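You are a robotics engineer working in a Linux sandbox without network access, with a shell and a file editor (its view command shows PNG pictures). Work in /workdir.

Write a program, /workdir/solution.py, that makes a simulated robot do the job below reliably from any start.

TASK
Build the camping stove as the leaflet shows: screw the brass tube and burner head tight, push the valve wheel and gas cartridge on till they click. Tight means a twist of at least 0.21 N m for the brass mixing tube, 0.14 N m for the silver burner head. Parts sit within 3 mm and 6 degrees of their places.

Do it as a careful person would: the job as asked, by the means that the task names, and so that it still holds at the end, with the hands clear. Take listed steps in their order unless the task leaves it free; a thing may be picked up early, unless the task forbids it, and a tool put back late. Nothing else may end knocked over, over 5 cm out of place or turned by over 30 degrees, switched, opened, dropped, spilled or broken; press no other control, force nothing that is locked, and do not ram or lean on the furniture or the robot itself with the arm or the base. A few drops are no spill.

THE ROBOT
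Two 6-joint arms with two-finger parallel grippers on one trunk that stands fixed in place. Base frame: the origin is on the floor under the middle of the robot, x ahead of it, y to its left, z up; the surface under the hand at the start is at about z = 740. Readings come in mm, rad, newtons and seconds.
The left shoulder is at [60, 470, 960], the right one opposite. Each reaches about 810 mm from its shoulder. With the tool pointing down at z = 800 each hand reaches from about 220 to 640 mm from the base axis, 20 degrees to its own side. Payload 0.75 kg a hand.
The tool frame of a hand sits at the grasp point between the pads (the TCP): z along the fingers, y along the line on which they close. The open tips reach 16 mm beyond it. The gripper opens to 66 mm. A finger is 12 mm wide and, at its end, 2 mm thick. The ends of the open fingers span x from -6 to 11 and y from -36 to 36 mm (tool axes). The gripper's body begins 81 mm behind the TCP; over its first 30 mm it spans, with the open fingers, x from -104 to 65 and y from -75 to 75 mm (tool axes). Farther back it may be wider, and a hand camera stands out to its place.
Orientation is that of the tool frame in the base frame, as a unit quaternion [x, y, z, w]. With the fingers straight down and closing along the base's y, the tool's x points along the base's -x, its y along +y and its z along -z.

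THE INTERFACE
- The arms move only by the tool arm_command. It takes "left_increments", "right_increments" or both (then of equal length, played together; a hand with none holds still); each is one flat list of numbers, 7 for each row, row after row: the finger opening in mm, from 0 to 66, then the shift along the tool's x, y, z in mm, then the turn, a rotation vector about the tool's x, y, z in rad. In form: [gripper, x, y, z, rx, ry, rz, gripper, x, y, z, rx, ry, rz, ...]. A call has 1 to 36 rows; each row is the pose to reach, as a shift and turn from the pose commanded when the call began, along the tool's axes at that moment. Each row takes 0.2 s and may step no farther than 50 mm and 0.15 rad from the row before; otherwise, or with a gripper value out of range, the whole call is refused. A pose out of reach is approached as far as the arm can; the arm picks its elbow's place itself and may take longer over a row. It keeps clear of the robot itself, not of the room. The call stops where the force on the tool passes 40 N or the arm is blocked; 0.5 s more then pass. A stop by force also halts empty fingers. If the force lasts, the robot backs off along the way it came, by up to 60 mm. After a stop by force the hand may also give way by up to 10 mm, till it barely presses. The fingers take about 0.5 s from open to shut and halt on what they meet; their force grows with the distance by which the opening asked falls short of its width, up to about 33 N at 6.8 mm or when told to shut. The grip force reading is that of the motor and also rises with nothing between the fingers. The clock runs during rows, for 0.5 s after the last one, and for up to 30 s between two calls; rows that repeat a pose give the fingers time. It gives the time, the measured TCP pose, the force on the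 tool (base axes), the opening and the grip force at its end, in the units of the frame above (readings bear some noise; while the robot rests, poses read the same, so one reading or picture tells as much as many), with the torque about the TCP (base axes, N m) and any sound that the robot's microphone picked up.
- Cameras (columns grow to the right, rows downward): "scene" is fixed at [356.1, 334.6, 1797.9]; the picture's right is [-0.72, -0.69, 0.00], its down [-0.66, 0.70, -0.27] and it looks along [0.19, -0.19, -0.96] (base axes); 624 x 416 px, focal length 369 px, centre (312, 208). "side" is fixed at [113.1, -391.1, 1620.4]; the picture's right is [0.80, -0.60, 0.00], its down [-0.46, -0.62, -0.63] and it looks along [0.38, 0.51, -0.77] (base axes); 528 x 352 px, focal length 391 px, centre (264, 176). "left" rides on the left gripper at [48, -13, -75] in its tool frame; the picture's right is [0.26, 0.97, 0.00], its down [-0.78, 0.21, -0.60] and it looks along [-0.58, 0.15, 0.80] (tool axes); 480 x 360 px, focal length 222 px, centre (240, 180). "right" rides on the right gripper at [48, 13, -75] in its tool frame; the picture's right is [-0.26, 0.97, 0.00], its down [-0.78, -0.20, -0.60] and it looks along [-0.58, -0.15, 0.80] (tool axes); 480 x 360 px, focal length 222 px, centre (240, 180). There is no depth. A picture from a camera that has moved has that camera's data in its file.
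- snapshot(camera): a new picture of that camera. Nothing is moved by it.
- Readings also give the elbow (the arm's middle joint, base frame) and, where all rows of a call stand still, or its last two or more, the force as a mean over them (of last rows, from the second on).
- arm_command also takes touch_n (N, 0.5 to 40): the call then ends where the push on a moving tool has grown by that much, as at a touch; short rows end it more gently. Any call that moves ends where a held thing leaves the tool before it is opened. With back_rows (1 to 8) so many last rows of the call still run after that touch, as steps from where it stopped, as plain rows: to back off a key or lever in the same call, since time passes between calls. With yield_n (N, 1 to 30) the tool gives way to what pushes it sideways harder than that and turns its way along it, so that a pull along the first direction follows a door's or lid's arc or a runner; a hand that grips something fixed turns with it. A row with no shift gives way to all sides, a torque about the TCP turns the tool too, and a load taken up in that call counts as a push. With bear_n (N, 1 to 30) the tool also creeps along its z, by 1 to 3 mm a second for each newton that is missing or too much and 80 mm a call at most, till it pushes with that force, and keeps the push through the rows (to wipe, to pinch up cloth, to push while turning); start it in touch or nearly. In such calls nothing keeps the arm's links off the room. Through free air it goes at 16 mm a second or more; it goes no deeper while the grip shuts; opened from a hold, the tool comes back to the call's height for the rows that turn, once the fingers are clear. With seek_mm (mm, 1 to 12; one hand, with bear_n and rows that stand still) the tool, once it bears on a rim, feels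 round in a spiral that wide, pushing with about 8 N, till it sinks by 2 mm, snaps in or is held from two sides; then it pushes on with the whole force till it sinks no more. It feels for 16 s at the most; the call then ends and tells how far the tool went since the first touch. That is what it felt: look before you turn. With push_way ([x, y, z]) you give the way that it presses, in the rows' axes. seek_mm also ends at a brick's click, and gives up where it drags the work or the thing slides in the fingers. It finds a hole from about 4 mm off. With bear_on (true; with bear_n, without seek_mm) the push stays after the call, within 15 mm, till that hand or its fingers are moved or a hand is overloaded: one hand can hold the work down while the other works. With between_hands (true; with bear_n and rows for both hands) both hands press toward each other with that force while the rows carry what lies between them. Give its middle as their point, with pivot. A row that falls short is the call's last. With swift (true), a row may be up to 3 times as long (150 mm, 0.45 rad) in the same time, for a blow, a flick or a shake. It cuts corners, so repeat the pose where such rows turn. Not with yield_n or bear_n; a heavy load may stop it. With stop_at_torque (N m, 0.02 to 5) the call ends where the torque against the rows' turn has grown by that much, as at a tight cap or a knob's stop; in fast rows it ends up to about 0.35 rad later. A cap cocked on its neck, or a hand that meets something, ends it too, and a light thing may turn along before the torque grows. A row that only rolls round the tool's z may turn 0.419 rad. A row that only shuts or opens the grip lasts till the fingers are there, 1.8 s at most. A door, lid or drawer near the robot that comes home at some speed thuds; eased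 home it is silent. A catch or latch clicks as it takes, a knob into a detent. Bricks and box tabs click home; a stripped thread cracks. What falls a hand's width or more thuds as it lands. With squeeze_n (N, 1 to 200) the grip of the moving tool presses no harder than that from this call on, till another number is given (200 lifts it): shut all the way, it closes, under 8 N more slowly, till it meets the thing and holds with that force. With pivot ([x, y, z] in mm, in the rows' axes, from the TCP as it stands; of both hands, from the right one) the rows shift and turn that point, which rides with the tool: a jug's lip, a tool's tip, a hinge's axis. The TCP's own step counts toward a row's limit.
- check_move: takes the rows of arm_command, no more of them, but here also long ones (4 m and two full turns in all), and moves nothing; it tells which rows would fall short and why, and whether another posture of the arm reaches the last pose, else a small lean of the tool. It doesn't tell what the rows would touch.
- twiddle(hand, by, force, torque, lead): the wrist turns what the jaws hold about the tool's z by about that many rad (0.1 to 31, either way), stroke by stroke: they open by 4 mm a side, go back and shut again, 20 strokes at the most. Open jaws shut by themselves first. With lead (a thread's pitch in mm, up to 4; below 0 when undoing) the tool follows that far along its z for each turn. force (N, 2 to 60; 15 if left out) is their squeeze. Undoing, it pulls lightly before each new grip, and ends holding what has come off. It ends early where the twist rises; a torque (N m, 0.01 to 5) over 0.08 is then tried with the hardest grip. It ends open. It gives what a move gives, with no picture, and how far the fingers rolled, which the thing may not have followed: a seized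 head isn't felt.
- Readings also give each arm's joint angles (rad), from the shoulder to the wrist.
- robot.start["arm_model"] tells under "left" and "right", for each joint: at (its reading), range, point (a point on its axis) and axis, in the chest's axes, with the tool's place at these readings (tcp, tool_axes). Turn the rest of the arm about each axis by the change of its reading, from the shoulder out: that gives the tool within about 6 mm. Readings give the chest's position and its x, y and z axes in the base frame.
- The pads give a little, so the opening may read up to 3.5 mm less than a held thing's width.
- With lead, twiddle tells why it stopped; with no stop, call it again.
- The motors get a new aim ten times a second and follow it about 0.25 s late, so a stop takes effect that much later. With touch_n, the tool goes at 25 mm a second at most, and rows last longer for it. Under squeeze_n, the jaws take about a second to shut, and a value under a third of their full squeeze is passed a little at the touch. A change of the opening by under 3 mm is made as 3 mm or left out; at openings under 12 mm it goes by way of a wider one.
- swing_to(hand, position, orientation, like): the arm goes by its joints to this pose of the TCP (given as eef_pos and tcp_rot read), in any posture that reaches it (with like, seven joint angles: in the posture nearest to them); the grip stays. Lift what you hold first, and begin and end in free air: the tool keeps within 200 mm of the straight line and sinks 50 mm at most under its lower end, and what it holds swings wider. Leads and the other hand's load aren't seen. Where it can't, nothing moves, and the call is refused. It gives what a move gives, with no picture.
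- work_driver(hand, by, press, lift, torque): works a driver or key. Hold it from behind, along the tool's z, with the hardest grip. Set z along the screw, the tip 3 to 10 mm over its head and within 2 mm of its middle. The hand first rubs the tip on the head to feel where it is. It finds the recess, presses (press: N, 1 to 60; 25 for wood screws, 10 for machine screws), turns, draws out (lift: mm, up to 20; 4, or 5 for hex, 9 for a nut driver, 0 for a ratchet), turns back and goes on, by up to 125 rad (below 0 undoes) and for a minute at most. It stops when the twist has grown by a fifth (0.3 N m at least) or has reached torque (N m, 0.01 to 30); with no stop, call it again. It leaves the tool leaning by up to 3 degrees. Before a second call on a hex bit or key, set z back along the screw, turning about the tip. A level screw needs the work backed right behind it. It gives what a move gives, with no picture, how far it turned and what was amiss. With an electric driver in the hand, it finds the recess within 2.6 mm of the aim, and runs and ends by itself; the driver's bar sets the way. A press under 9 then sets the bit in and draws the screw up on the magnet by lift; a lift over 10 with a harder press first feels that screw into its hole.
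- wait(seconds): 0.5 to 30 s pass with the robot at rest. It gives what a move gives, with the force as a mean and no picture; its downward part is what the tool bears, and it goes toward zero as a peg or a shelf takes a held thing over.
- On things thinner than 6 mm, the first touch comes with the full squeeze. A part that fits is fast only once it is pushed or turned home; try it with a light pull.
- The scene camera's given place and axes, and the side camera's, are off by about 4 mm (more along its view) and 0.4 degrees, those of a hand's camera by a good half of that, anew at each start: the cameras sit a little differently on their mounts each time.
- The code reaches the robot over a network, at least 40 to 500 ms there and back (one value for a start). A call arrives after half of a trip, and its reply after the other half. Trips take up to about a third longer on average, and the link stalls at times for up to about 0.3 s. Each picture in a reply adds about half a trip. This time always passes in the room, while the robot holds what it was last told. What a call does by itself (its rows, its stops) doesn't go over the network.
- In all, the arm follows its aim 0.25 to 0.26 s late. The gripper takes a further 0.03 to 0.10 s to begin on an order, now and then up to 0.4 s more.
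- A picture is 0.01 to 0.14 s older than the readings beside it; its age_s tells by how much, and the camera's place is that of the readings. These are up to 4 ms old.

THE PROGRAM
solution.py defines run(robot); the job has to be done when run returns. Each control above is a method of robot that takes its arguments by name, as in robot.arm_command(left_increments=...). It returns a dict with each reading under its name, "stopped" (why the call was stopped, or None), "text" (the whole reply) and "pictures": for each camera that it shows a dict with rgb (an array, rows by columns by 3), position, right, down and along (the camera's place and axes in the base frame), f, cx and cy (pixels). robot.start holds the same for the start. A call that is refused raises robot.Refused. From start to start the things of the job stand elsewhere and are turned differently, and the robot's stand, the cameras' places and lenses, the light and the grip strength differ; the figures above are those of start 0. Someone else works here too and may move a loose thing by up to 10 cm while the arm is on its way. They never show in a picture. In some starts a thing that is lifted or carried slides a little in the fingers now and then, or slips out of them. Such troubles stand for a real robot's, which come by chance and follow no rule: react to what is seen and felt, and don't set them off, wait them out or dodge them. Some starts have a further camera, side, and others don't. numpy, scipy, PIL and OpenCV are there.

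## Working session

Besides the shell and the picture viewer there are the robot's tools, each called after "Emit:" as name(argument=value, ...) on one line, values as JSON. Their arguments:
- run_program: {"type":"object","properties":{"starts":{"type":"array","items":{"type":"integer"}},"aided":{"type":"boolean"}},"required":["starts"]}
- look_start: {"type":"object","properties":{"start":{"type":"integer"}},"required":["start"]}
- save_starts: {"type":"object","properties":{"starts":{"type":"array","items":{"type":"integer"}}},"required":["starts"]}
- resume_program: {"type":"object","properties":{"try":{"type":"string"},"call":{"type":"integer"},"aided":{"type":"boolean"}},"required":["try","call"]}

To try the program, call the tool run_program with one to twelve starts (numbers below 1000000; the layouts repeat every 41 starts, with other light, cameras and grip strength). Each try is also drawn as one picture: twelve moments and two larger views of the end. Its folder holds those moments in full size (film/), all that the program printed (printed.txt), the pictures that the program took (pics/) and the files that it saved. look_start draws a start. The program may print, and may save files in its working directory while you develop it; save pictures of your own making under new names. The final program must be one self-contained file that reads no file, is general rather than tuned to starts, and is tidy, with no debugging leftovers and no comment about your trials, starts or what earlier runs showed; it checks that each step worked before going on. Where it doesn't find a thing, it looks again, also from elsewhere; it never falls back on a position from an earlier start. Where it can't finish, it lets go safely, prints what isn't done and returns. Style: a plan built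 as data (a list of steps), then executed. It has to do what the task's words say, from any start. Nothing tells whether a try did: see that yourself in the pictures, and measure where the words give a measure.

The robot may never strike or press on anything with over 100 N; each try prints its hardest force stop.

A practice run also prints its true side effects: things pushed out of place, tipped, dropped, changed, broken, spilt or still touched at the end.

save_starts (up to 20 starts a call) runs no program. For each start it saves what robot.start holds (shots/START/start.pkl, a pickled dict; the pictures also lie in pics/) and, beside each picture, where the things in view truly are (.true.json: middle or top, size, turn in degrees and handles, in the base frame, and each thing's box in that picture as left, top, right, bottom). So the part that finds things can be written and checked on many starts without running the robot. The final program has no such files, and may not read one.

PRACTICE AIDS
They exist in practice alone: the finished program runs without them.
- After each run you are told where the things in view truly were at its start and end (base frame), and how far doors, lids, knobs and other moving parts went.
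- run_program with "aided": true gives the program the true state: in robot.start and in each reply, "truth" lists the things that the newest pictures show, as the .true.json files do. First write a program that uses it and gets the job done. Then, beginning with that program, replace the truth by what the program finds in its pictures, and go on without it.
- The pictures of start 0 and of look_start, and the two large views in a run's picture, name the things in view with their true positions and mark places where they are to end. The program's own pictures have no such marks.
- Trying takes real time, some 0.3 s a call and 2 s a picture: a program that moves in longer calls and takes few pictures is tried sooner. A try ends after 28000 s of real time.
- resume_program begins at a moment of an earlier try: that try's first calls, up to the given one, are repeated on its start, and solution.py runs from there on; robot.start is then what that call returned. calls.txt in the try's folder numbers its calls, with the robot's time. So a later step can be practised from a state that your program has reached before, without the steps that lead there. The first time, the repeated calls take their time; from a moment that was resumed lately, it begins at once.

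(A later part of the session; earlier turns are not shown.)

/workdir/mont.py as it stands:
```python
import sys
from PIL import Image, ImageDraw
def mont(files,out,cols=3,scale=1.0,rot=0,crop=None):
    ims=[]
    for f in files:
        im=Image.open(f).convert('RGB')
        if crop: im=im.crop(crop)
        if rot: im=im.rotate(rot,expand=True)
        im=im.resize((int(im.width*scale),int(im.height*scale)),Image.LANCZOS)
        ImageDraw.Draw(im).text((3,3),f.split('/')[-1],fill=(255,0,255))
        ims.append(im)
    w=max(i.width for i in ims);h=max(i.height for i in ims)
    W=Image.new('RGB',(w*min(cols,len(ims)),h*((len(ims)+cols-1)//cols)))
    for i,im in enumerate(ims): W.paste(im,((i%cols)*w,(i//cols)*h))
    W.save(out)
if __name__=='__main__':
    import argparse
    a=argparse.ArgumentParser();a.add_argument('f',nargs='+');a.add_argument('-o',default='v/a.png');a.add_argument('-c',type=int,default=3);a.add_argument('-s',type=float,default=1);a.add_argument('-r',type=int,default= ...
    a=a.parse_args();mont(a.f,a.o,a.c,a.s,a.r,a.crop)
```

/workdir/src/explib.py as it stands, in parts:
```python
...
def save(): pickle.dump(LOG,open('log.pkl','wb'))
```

Emit:
run_program(starts=[15], aided=true)

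```text
start 15: the program ran to its end; ended at 103 s after 68 calls; force stops 0; side effects: none; picture: runs/004_start15/film.png
truly, at the start (base frame, mm): black slotted dish middle [431.0, -276.0, 763.0], turned -152.0 degrees; steel pot arm middle [324.0, 439.0, 789.0], turned 0.0 degrees; steel pot arm middle [324.0, 389.0, 789.0], turned 0.0 degrees; steel pot arm middle [324.0, 339.0, 789.0], turned 0.0 degrees; gold wind petal middle [458.0, 474.0, 784.0], turned 0.0 degrees; gold wind petal middle [458.0, 434.0, 784.0], turned 0.0 degrees; gold wind petal middle [458.0, 394.0, 784.0], turned 0.0 degrees; gold wind petal middle [458.0, 354.0, 784.0], turned 0.0 degrees; gold wind petal middle [458.0, 314.0, 784.0], turned 0.0 degrees; gold wind petal middle [458.0, 274.0, 784.0], turned 0.0 degrees; brass mixing tube middle [352.0, -150.0, 772.0], turned -23.0 degrees; silver burner head middle [319.0, 68.0, 762.0], turned 174.0 degrees; black valve wheel middle [431.0, -70.0, 763.0], turned 19.0 degrees; blue gas cartridge middle [523.0, -83.0, 787.0], turned -180.0 degrees; stove board middle [408.0, 90.0, 753.0], turned -90.0 degrees; orange stove body middle [408.0, 116.0, 786.0], turned -90.0 degrees
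truly, at the end (base frame, mm): black slotted dish middle [485.0, -262.0, 763.0], turned -151.0 degrees; steel pot arm middle [324.0, 439.0, 789.0], turned 0.0 degrees; steel pot arm middle [324.0, 389.0, 789.0], turned 0.0 degrees; steel pot arm middle [324.0, 339.0, 789.0], turned 0.0 degrees; gold wind petal middle [458.0, 474.0, 784.0], turned 0.0 degrees; gold wind petal middle [458.0, 434.0, 784.0], turned 0.0 degrees; gold wind petal middle [458.0, 394.0, 784.0], turned 0.0 degrees; gold wind petal middle [458.0, 354.0, 784.0], turned 0.0 degrees; gold wind petal middle [458.0, 314.0, 784.0], turned 0.0 degrees; gold wind petal middle [458.0, 274.0, 784.0], turned 0.0 degrees; brass mixing tube middle [352.0, -150.0, 772.0], turned -23.0 degrees; silver burner head middle [319.0, 68.0, 762.0], turned 174.0 degrees; black valve wheel middle [431.0, -70.0, 763.0], turned 20.0 degrees; blue gas cartridge middle [523.0, -83.0, 787.0], turned -180.0 degrees; green hiking shorts middle [479.0, -593.0, 773.0], its own corners (two of the hem, then the upper outer ends) [[431.0, -583.0, 741.0], [437.0, -700.0, 741.0], [546.0, -714.0, 745.0], [572.0, -565.0, 743.0]], the middle of its top edge [500.0, -669.0, 741.0], 19% lying open; orange stove body middle [408.0, 116.0, 786.0], turned -90.0 degrees
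66.0
RESYNC ['left hand out of reach, approached as far as the arm can: row 1 (row 1: joint 6 at its end (1 is at the shoulder); short by 4.0 mm and 0.122 rad)', "left joints allow a turn about the tool's z of: [0.0, -6.109]"]
left [413.  62. 858.] err [-8.7 87.3  0.2] [  0.6  -1.8 140.6] None F [4.1, -3.1, -5.2] gap 66.0
RESYNC ['left hand out of reach, approached as far as the arm can: row 1 (row 1: joint 6 at its end (1 is at the shoulder); short by 4.0 mm and 0.122 rad)', "left joints allow a turn about the tool's z of: [0.0, -6.109]"]
left [390.  62. 855.] err [13.2 85.9  4.2] [-34.6  10.  135.7] None F [7.1, -6.9, -3.2] gap 66.0
RESYNC ['left hand out of reach, approached as far as the arm can: row 1 (row 1: joint 6 at its end (1 is at the shoulder); short by 3.0 mm and 0.122 rad)', "left joints allow a turn about the tool's z of: [0.0, -6.109]"]
left [346.  76. 810.] err [56.5 70.7 49.1] [  0.   -3.  139.4] None F [3.0, -2.9, -2.7] gap 66.0
RESYNC ['left hand out of reach, approached as far as the arm can: row 1 (row 1: joint 6 at its end (1 is at the shoulder); short by 4.0 mm and 0.122 rad)', "left joints allow a turn about the tool's z of: [0.0, -6.109]"]
left [408. 120. 936.] err [-1.8  2.  -6.2] [ 0.9  0.5 -0.3] None F [0.1, -0.5, -6.9] gap 66.0
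left [511.  41. 844.] err [-1.8  1.1  8. ] [ 0.1 -0.3 -0.3] None F [-13.1, 10.4, 2.6] gap 66.0
left [408. 180. 936.] err [-0.2 -2.8 -0.6] [-0.1 -0.2 -0.6] None F [12.4, -9.9, -0.5] gap 66.0
left [466. 277. 864.] err [ 1.2 -3.1 10.8] [-0.9 -1.  -0.1] None F [2.4, -1.9, 3.9] gap 66.0
left [452. 259. 862.] err [-1.7 -0.8  7.2] [-1.  -0.5 -0.2] None F [-9.7, 8.1, 0.4] gap 66.0
left [408. 280. 936.] err [-0.1 -1.6 -0.5] [-0.3  0.1  0. ] None F [7.5, -4.8, -4.5] gap 66.0
left [331. 342. 873.] err [-0.2 -2.6  1.8] [-0.5 -0.1  0. ] None F [10.4, -4.7, -1.9] gap 66.0
left [321. 323. 867.] err [-1.1 -0.2  4.6] [-0.6 -0.6 -0.1] None F [-7.3, 6.4, 0.0] gap 66.0
left [324. 339. 939.] err [-2.7  0.5 -2.3] [-0.2  0.2 -0.2] None F [0.4, -0.6, -7.4] gap 66.0
left [327. 433. 878.] err [ 1.4 -3.5  5.6] [-1.2 -1.2 -0.4] None F [1.1, -1.2, 2.8] gap 66.0
left [458. 534. 934.] err [-3.3 -2.3  1.2] [-1.3 -0.3 -0.2] None F [-10.5, -0.8, -2.5] gap 66.0
left [458. 495. 846.] err [ 1.4 -3.1  6.1] [-1.  -0.9 -0.4] None F [-1.4, -0.3, 3.2] gap 66.0
left [460. 497. 826.] err [-0.8 -4.8  2.8] [-1.  -0.6 -0.3] None F [-8.8, -3.4, 1.5] gap 66.0
left [458. 534. 934.] err [-3.3 -2.6 -7.7] [-1.8  0.6 -0.2] None F [1.2, 1.1, -7.3] gap 66.0
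```

```bash
cd /workdir; head -24 runs/004_start15/printed.txt | cut -c1-200; ls runs/004_start15/pics/*.png | wc -l; F=($(ls runs/004_start15/pics/*.png | grep -v 000_)); python3 mont.py ${F[@]:0:12} -r 180 -c 4 -s 1 -o v/a.png;  python3 mont.py ${F[@]:12:16} -r 180 -c 4 -s 1 -o v/b.png
```

```text
right [ 401. -276.  950.] err [ 0.8  0.4 -3.4] [-0.1  0.8 -0.1] None F [11.2, 6.4, 0.7] gap 66.0
right [ 456. -284.  821.] err [-3.2  1.2  2. ] [0.2 0.5 0. ] None F [-8.6, -3.3, 2.5] gap 66.0
right [ 447. -255.  821.] err [-1.3 -0.2  2.4] [ 0.7  0.2 -0.4] None F [-7.6, -3.7, 0.9] gap 66.0
right [ 418. -254.  821.] err [-0.9  0.6 -5. ] [ 0.   0.7 -0.1] None F [10.3, 5.5, -5.1] gap 66.0
right [ 433. -302.  821.] err [-11.   30.9  -5.2] [ -0.8   0.2 -87. ] None F [11.5, 5.0, -6.0] gap 66.0
RESYNC ['right hand out of reach, approached as far as the arm can: row 10 (row 10: joint 6 at its end (1 is at the shoulder); short by 6.0 mm and 0.175 rad)', "right joints allow a turn about the too
right [ 401. -276.  900.] err [ 20.3   5.3 -84. ] [  -0.6   -1.1 -154.9] None F [9.5, 5.7, -4.8] gap 66.0
RESYNC ['right hand out of reach, approached as far as the arm can: row 1 (row 1: joint 6 at its end (1 is at the shoulder); short by 4.0 mm and 0.122 rad)', "right joints allow a turn about the tool'
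right [ 452. -278.  811.] err [-31.3   8.7   5.5] [ -27.3   -7.9 -152.4] None F [8.2, 5.9, -5.0] gap 66.0
RESYNC ['right hand out of reach, approached as far as the arm can: row 1 (row 1: joint 6 at its end (1 is at the shoulder); short by 2.0 mm and 0.122 rad)', "right joints allow a turn about the tool'
right [ 404. -276.  823.] err [16.1  8.2 -6.8] [  30.4    5.2 -150.5] None F [8.1, 3.0, -5.5] gap 66.0
RESYNC ['right hand out of reach, approached as far as the arm can: row 1 (row 1: joint 6 at its end (1 is at the shoulder); short by 1.0 mm and 0.122 rad)', "right joints allow a turn about the tool'
right [ 322. -150.  902.] err [-2.  -3.7 -5. ] [-1.1 -0.1  0.6] None F [0.5, 0.7, -7.7] gap 66.0
right [ 377. -136.  815.] err [-2.7 -1.5  6. ] [-0.3 -0.8  0.1] None F [-8.5, -7.5, 2.8] gap 66.0
right [ 338. -168.  814.] err [ 4.9  0.2 -0.2] [-2.4  1.9 -0.6] None F [7.8, 7.6, -6.1] gap 66.0
RESYNC ["right hand out of reach, approached as far as the arm can: row 5 (row 5: the arm can't take that pose from this posture; short by 4.0 mm and 0.052 rad)", "right joints allow a turn about the 
right [401. -70. 893.] err [-4.1  0.   6.4] [ 0.2 -1.1  0.7] None F [-9.3, -11.2, -1.4] gap 66.0
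right [456. -56. 806.] err [-3.8  2.9  7.4] [ 0.1 -1.1  0.7] None F [-12.9, -14.0, 2.4] gap 66.0
right [417. -88. 805.] err [-2.8  0.5 -2.9] [-0.5 -0.   0.8] None F [7.9, 8.4, -6.6] gap 66.0
right [ 380 -150  930] err [-5.4  0.4 -4.2] [-0.2  0.   0.8] None F [1.8, 3.0, -5.9] gap 66.0
right [407.  -0. 818.] err [-4.3  1.   7.8] [ 0.2 -0.8  0.8] None F [-9.1, -8.5, 2.3] gap 66.0
right [408. -20. 831.] err [-4.8  1.5 -4.1] [-0.6 -0.3  1.1] None F [10.6, 9.1, -6.6] gap 66.0
right [ 350 -300 1000] err [-4.5  0.8 -2.7] [0.5 0.  1.3] None F [1.4, 1.4, -6.2] gap 66.0
left [378. 150. 986.] err [-2.2  1.4 -1.1] [0.5 0.3 0. ] None F [-8.8, 9.2, -2.2] gap 66.0
31
```

View /workdir/v/a.png

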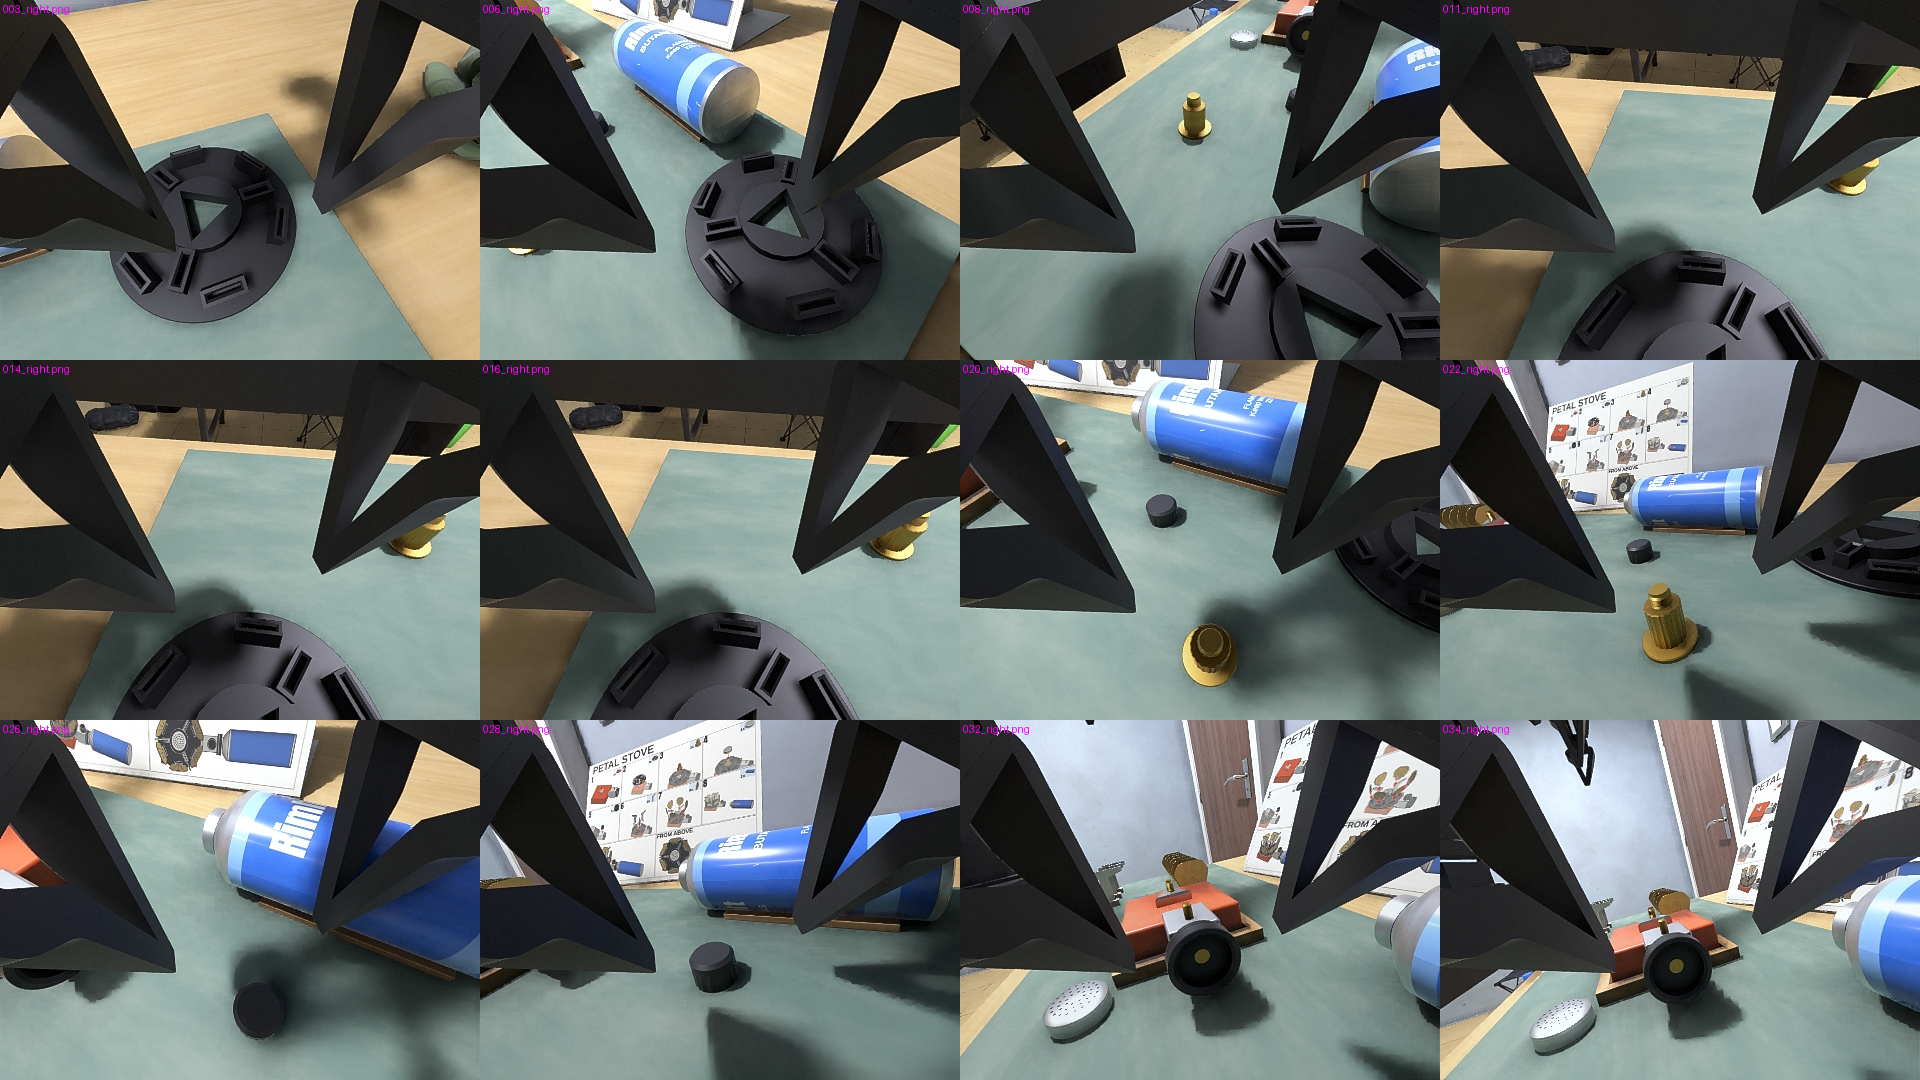

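View /workdir/v/b.png

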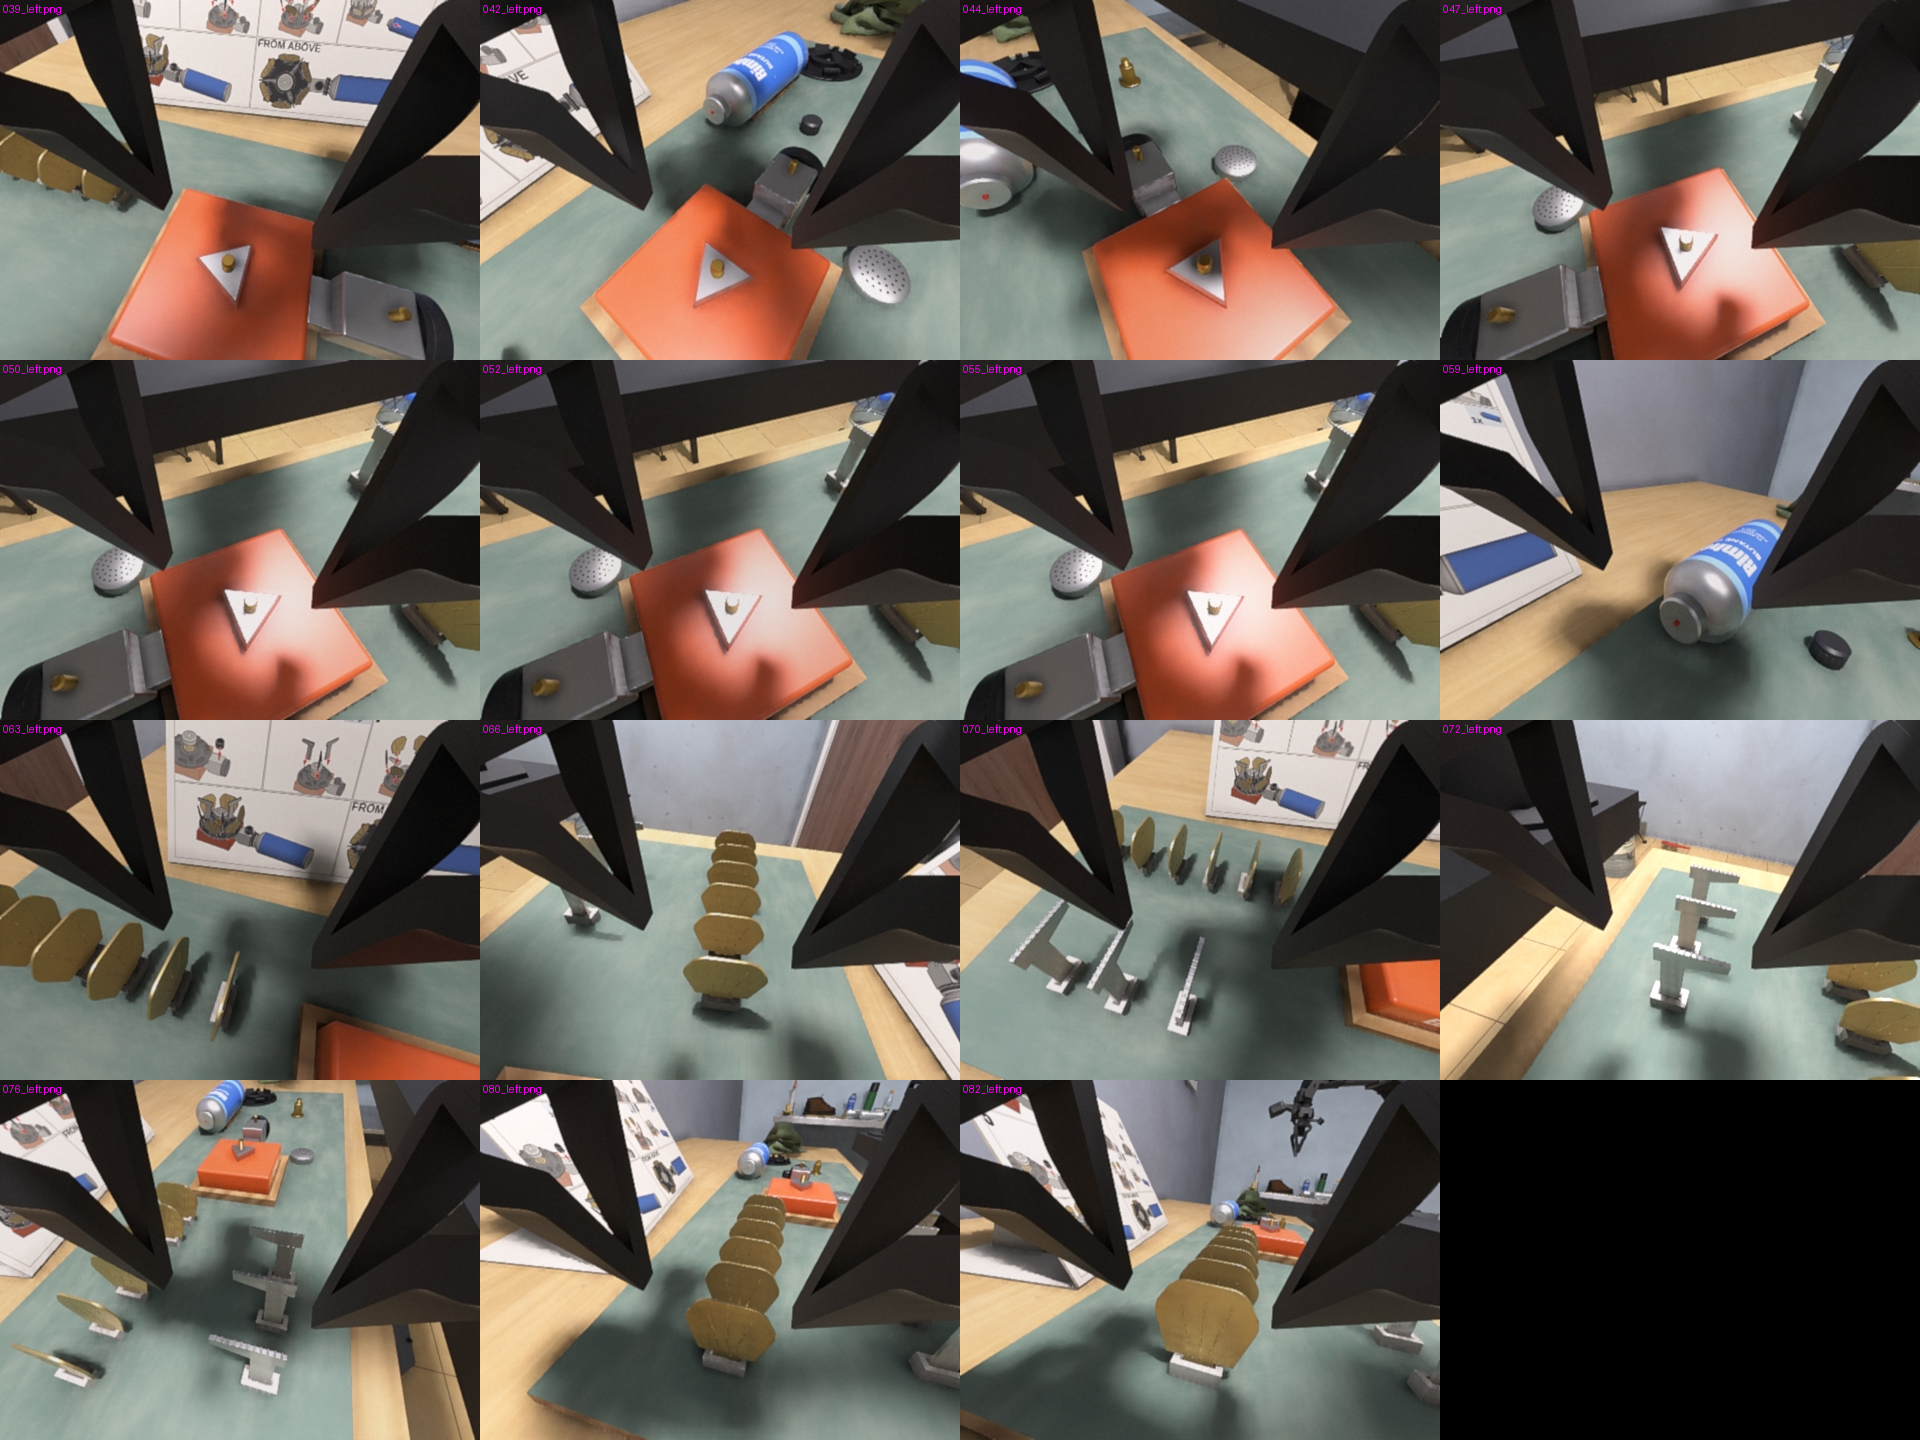

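```bash
cd /workdir; python3 - <<'E'
from PIL import Image
import numpy as np
P='runs/004_start15/pics/'
def c(f,box,s,g=1):
    im=Image.open(P+f).convert('RGB').rotate(180).crop(box)
    a=np.array(im).astype(float)/255
    im=Image.fromarray((255*a**g).astype(np.uint8))
    return im.resize((im.width*s,im.height*s),Image.BICUBIC)
W=Image.new('RGB',(1800,1300))
W.paste(c('006_right.png',(195,140,420,345),4,.55),(0,0))
W.paste(c('008_right.png',(225,205,450,360),4,.55),(900,0))
W.paste(c('082_left.png',(185,185,315,315),4),(0,800))
W.paste(c('072_left.png',(195,135,315,295),3),(520,820))
W.paste(c('022_right.png',(170,170,280,310),4),(900,640))
W.paste(c('032_right.png',(180,150,300,290),4),(1340,640))
W.save('v/a.png')
E
```

```text
(no output)
```

View /workdir/v/a.png

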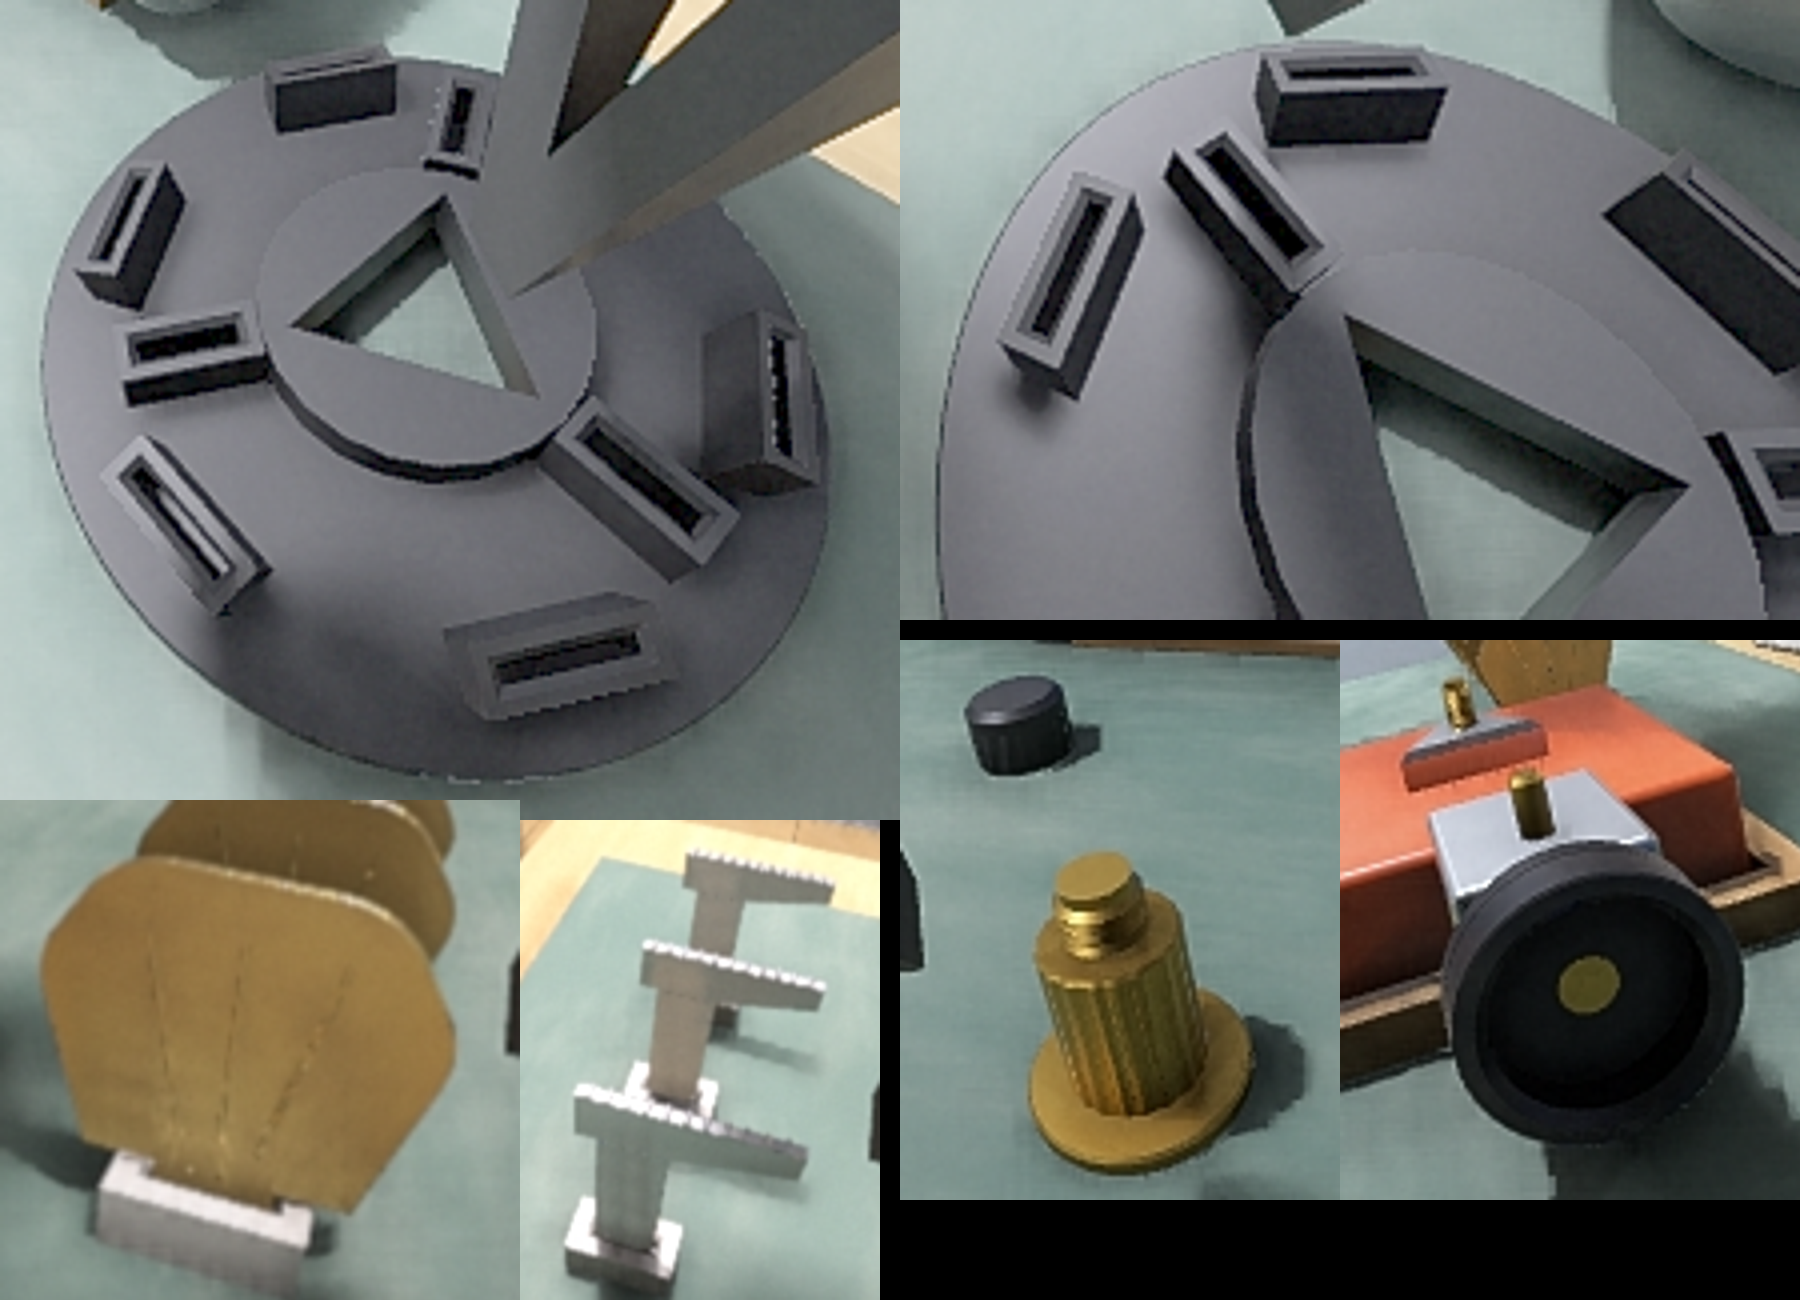

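```bash
cd /workdir
cat > ortho.py <<'E'
import pickle, json, glob, numpy as np, cv2
def truth(s):
    T={}
    for f in glob.glob(f'shots/{s}/pics/*.true.json'):
        for t in json.load(open(f))['things']: T.setdefault(t['name'].split()[-1],{})[tuple(t['centre'])]=t
    return {k:list(v.values()) for k,v in T.items()}
def proj(p,X):
    d=X-p['position']; z=d@p['along']
    return np.stack([p['cx']+p['f']*(d@p['right'])/z,p['cy']+p['f']*(d@p['down'])/z],-1)
if __name__=='__main__':
  out=[]
  for z in (755,785):
    ims=[]
    for s in range(40):
        d=pickle.load(open(f'shots/{s}/start.pkl','rb')); b=truth(s)['board'][0]['centre']
        p=d['pictures']['scene']
        ys,xs=np.meshgrid(np.arange(400,-520,-.5),np.arange(200,-200,-.5))
        X=np.stack([b[0]+xs,b[1]+60+ys,z+0*xs],-1)
        uv=(proj(p,X)-.5).astype(np.float32)
        im=cv2.remap(p['rgb'],uv[...,0],uv[...,1],cv2.INTER_CUBIC)
        g=lambda a:cv2.GaussianBlur((a[...,0].astype(np.float32)-a[...,2]).clip(-20,200),(0,0),2)
        if ims:
            r=g(ims[0])[250:550,650:950]; m=cv2.matchTemplate(g(im)[200:600,600:1000],r,cv2.TM_CCOEFF_NORMED); j,i=np.unravel_index(m.argmax(),m.shape)
            if m.max()<.8: continue
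            im=np.roll(im,(50-j,50-i),(0,1))
        ims.append(im)
    out.append(np.median(np.array(ims),0).astype(np.uint8))
  cv2.imwrite('v/a.png',out[1][...,::-1])
E
python3 ortho.py
```

```text
(no output)
```

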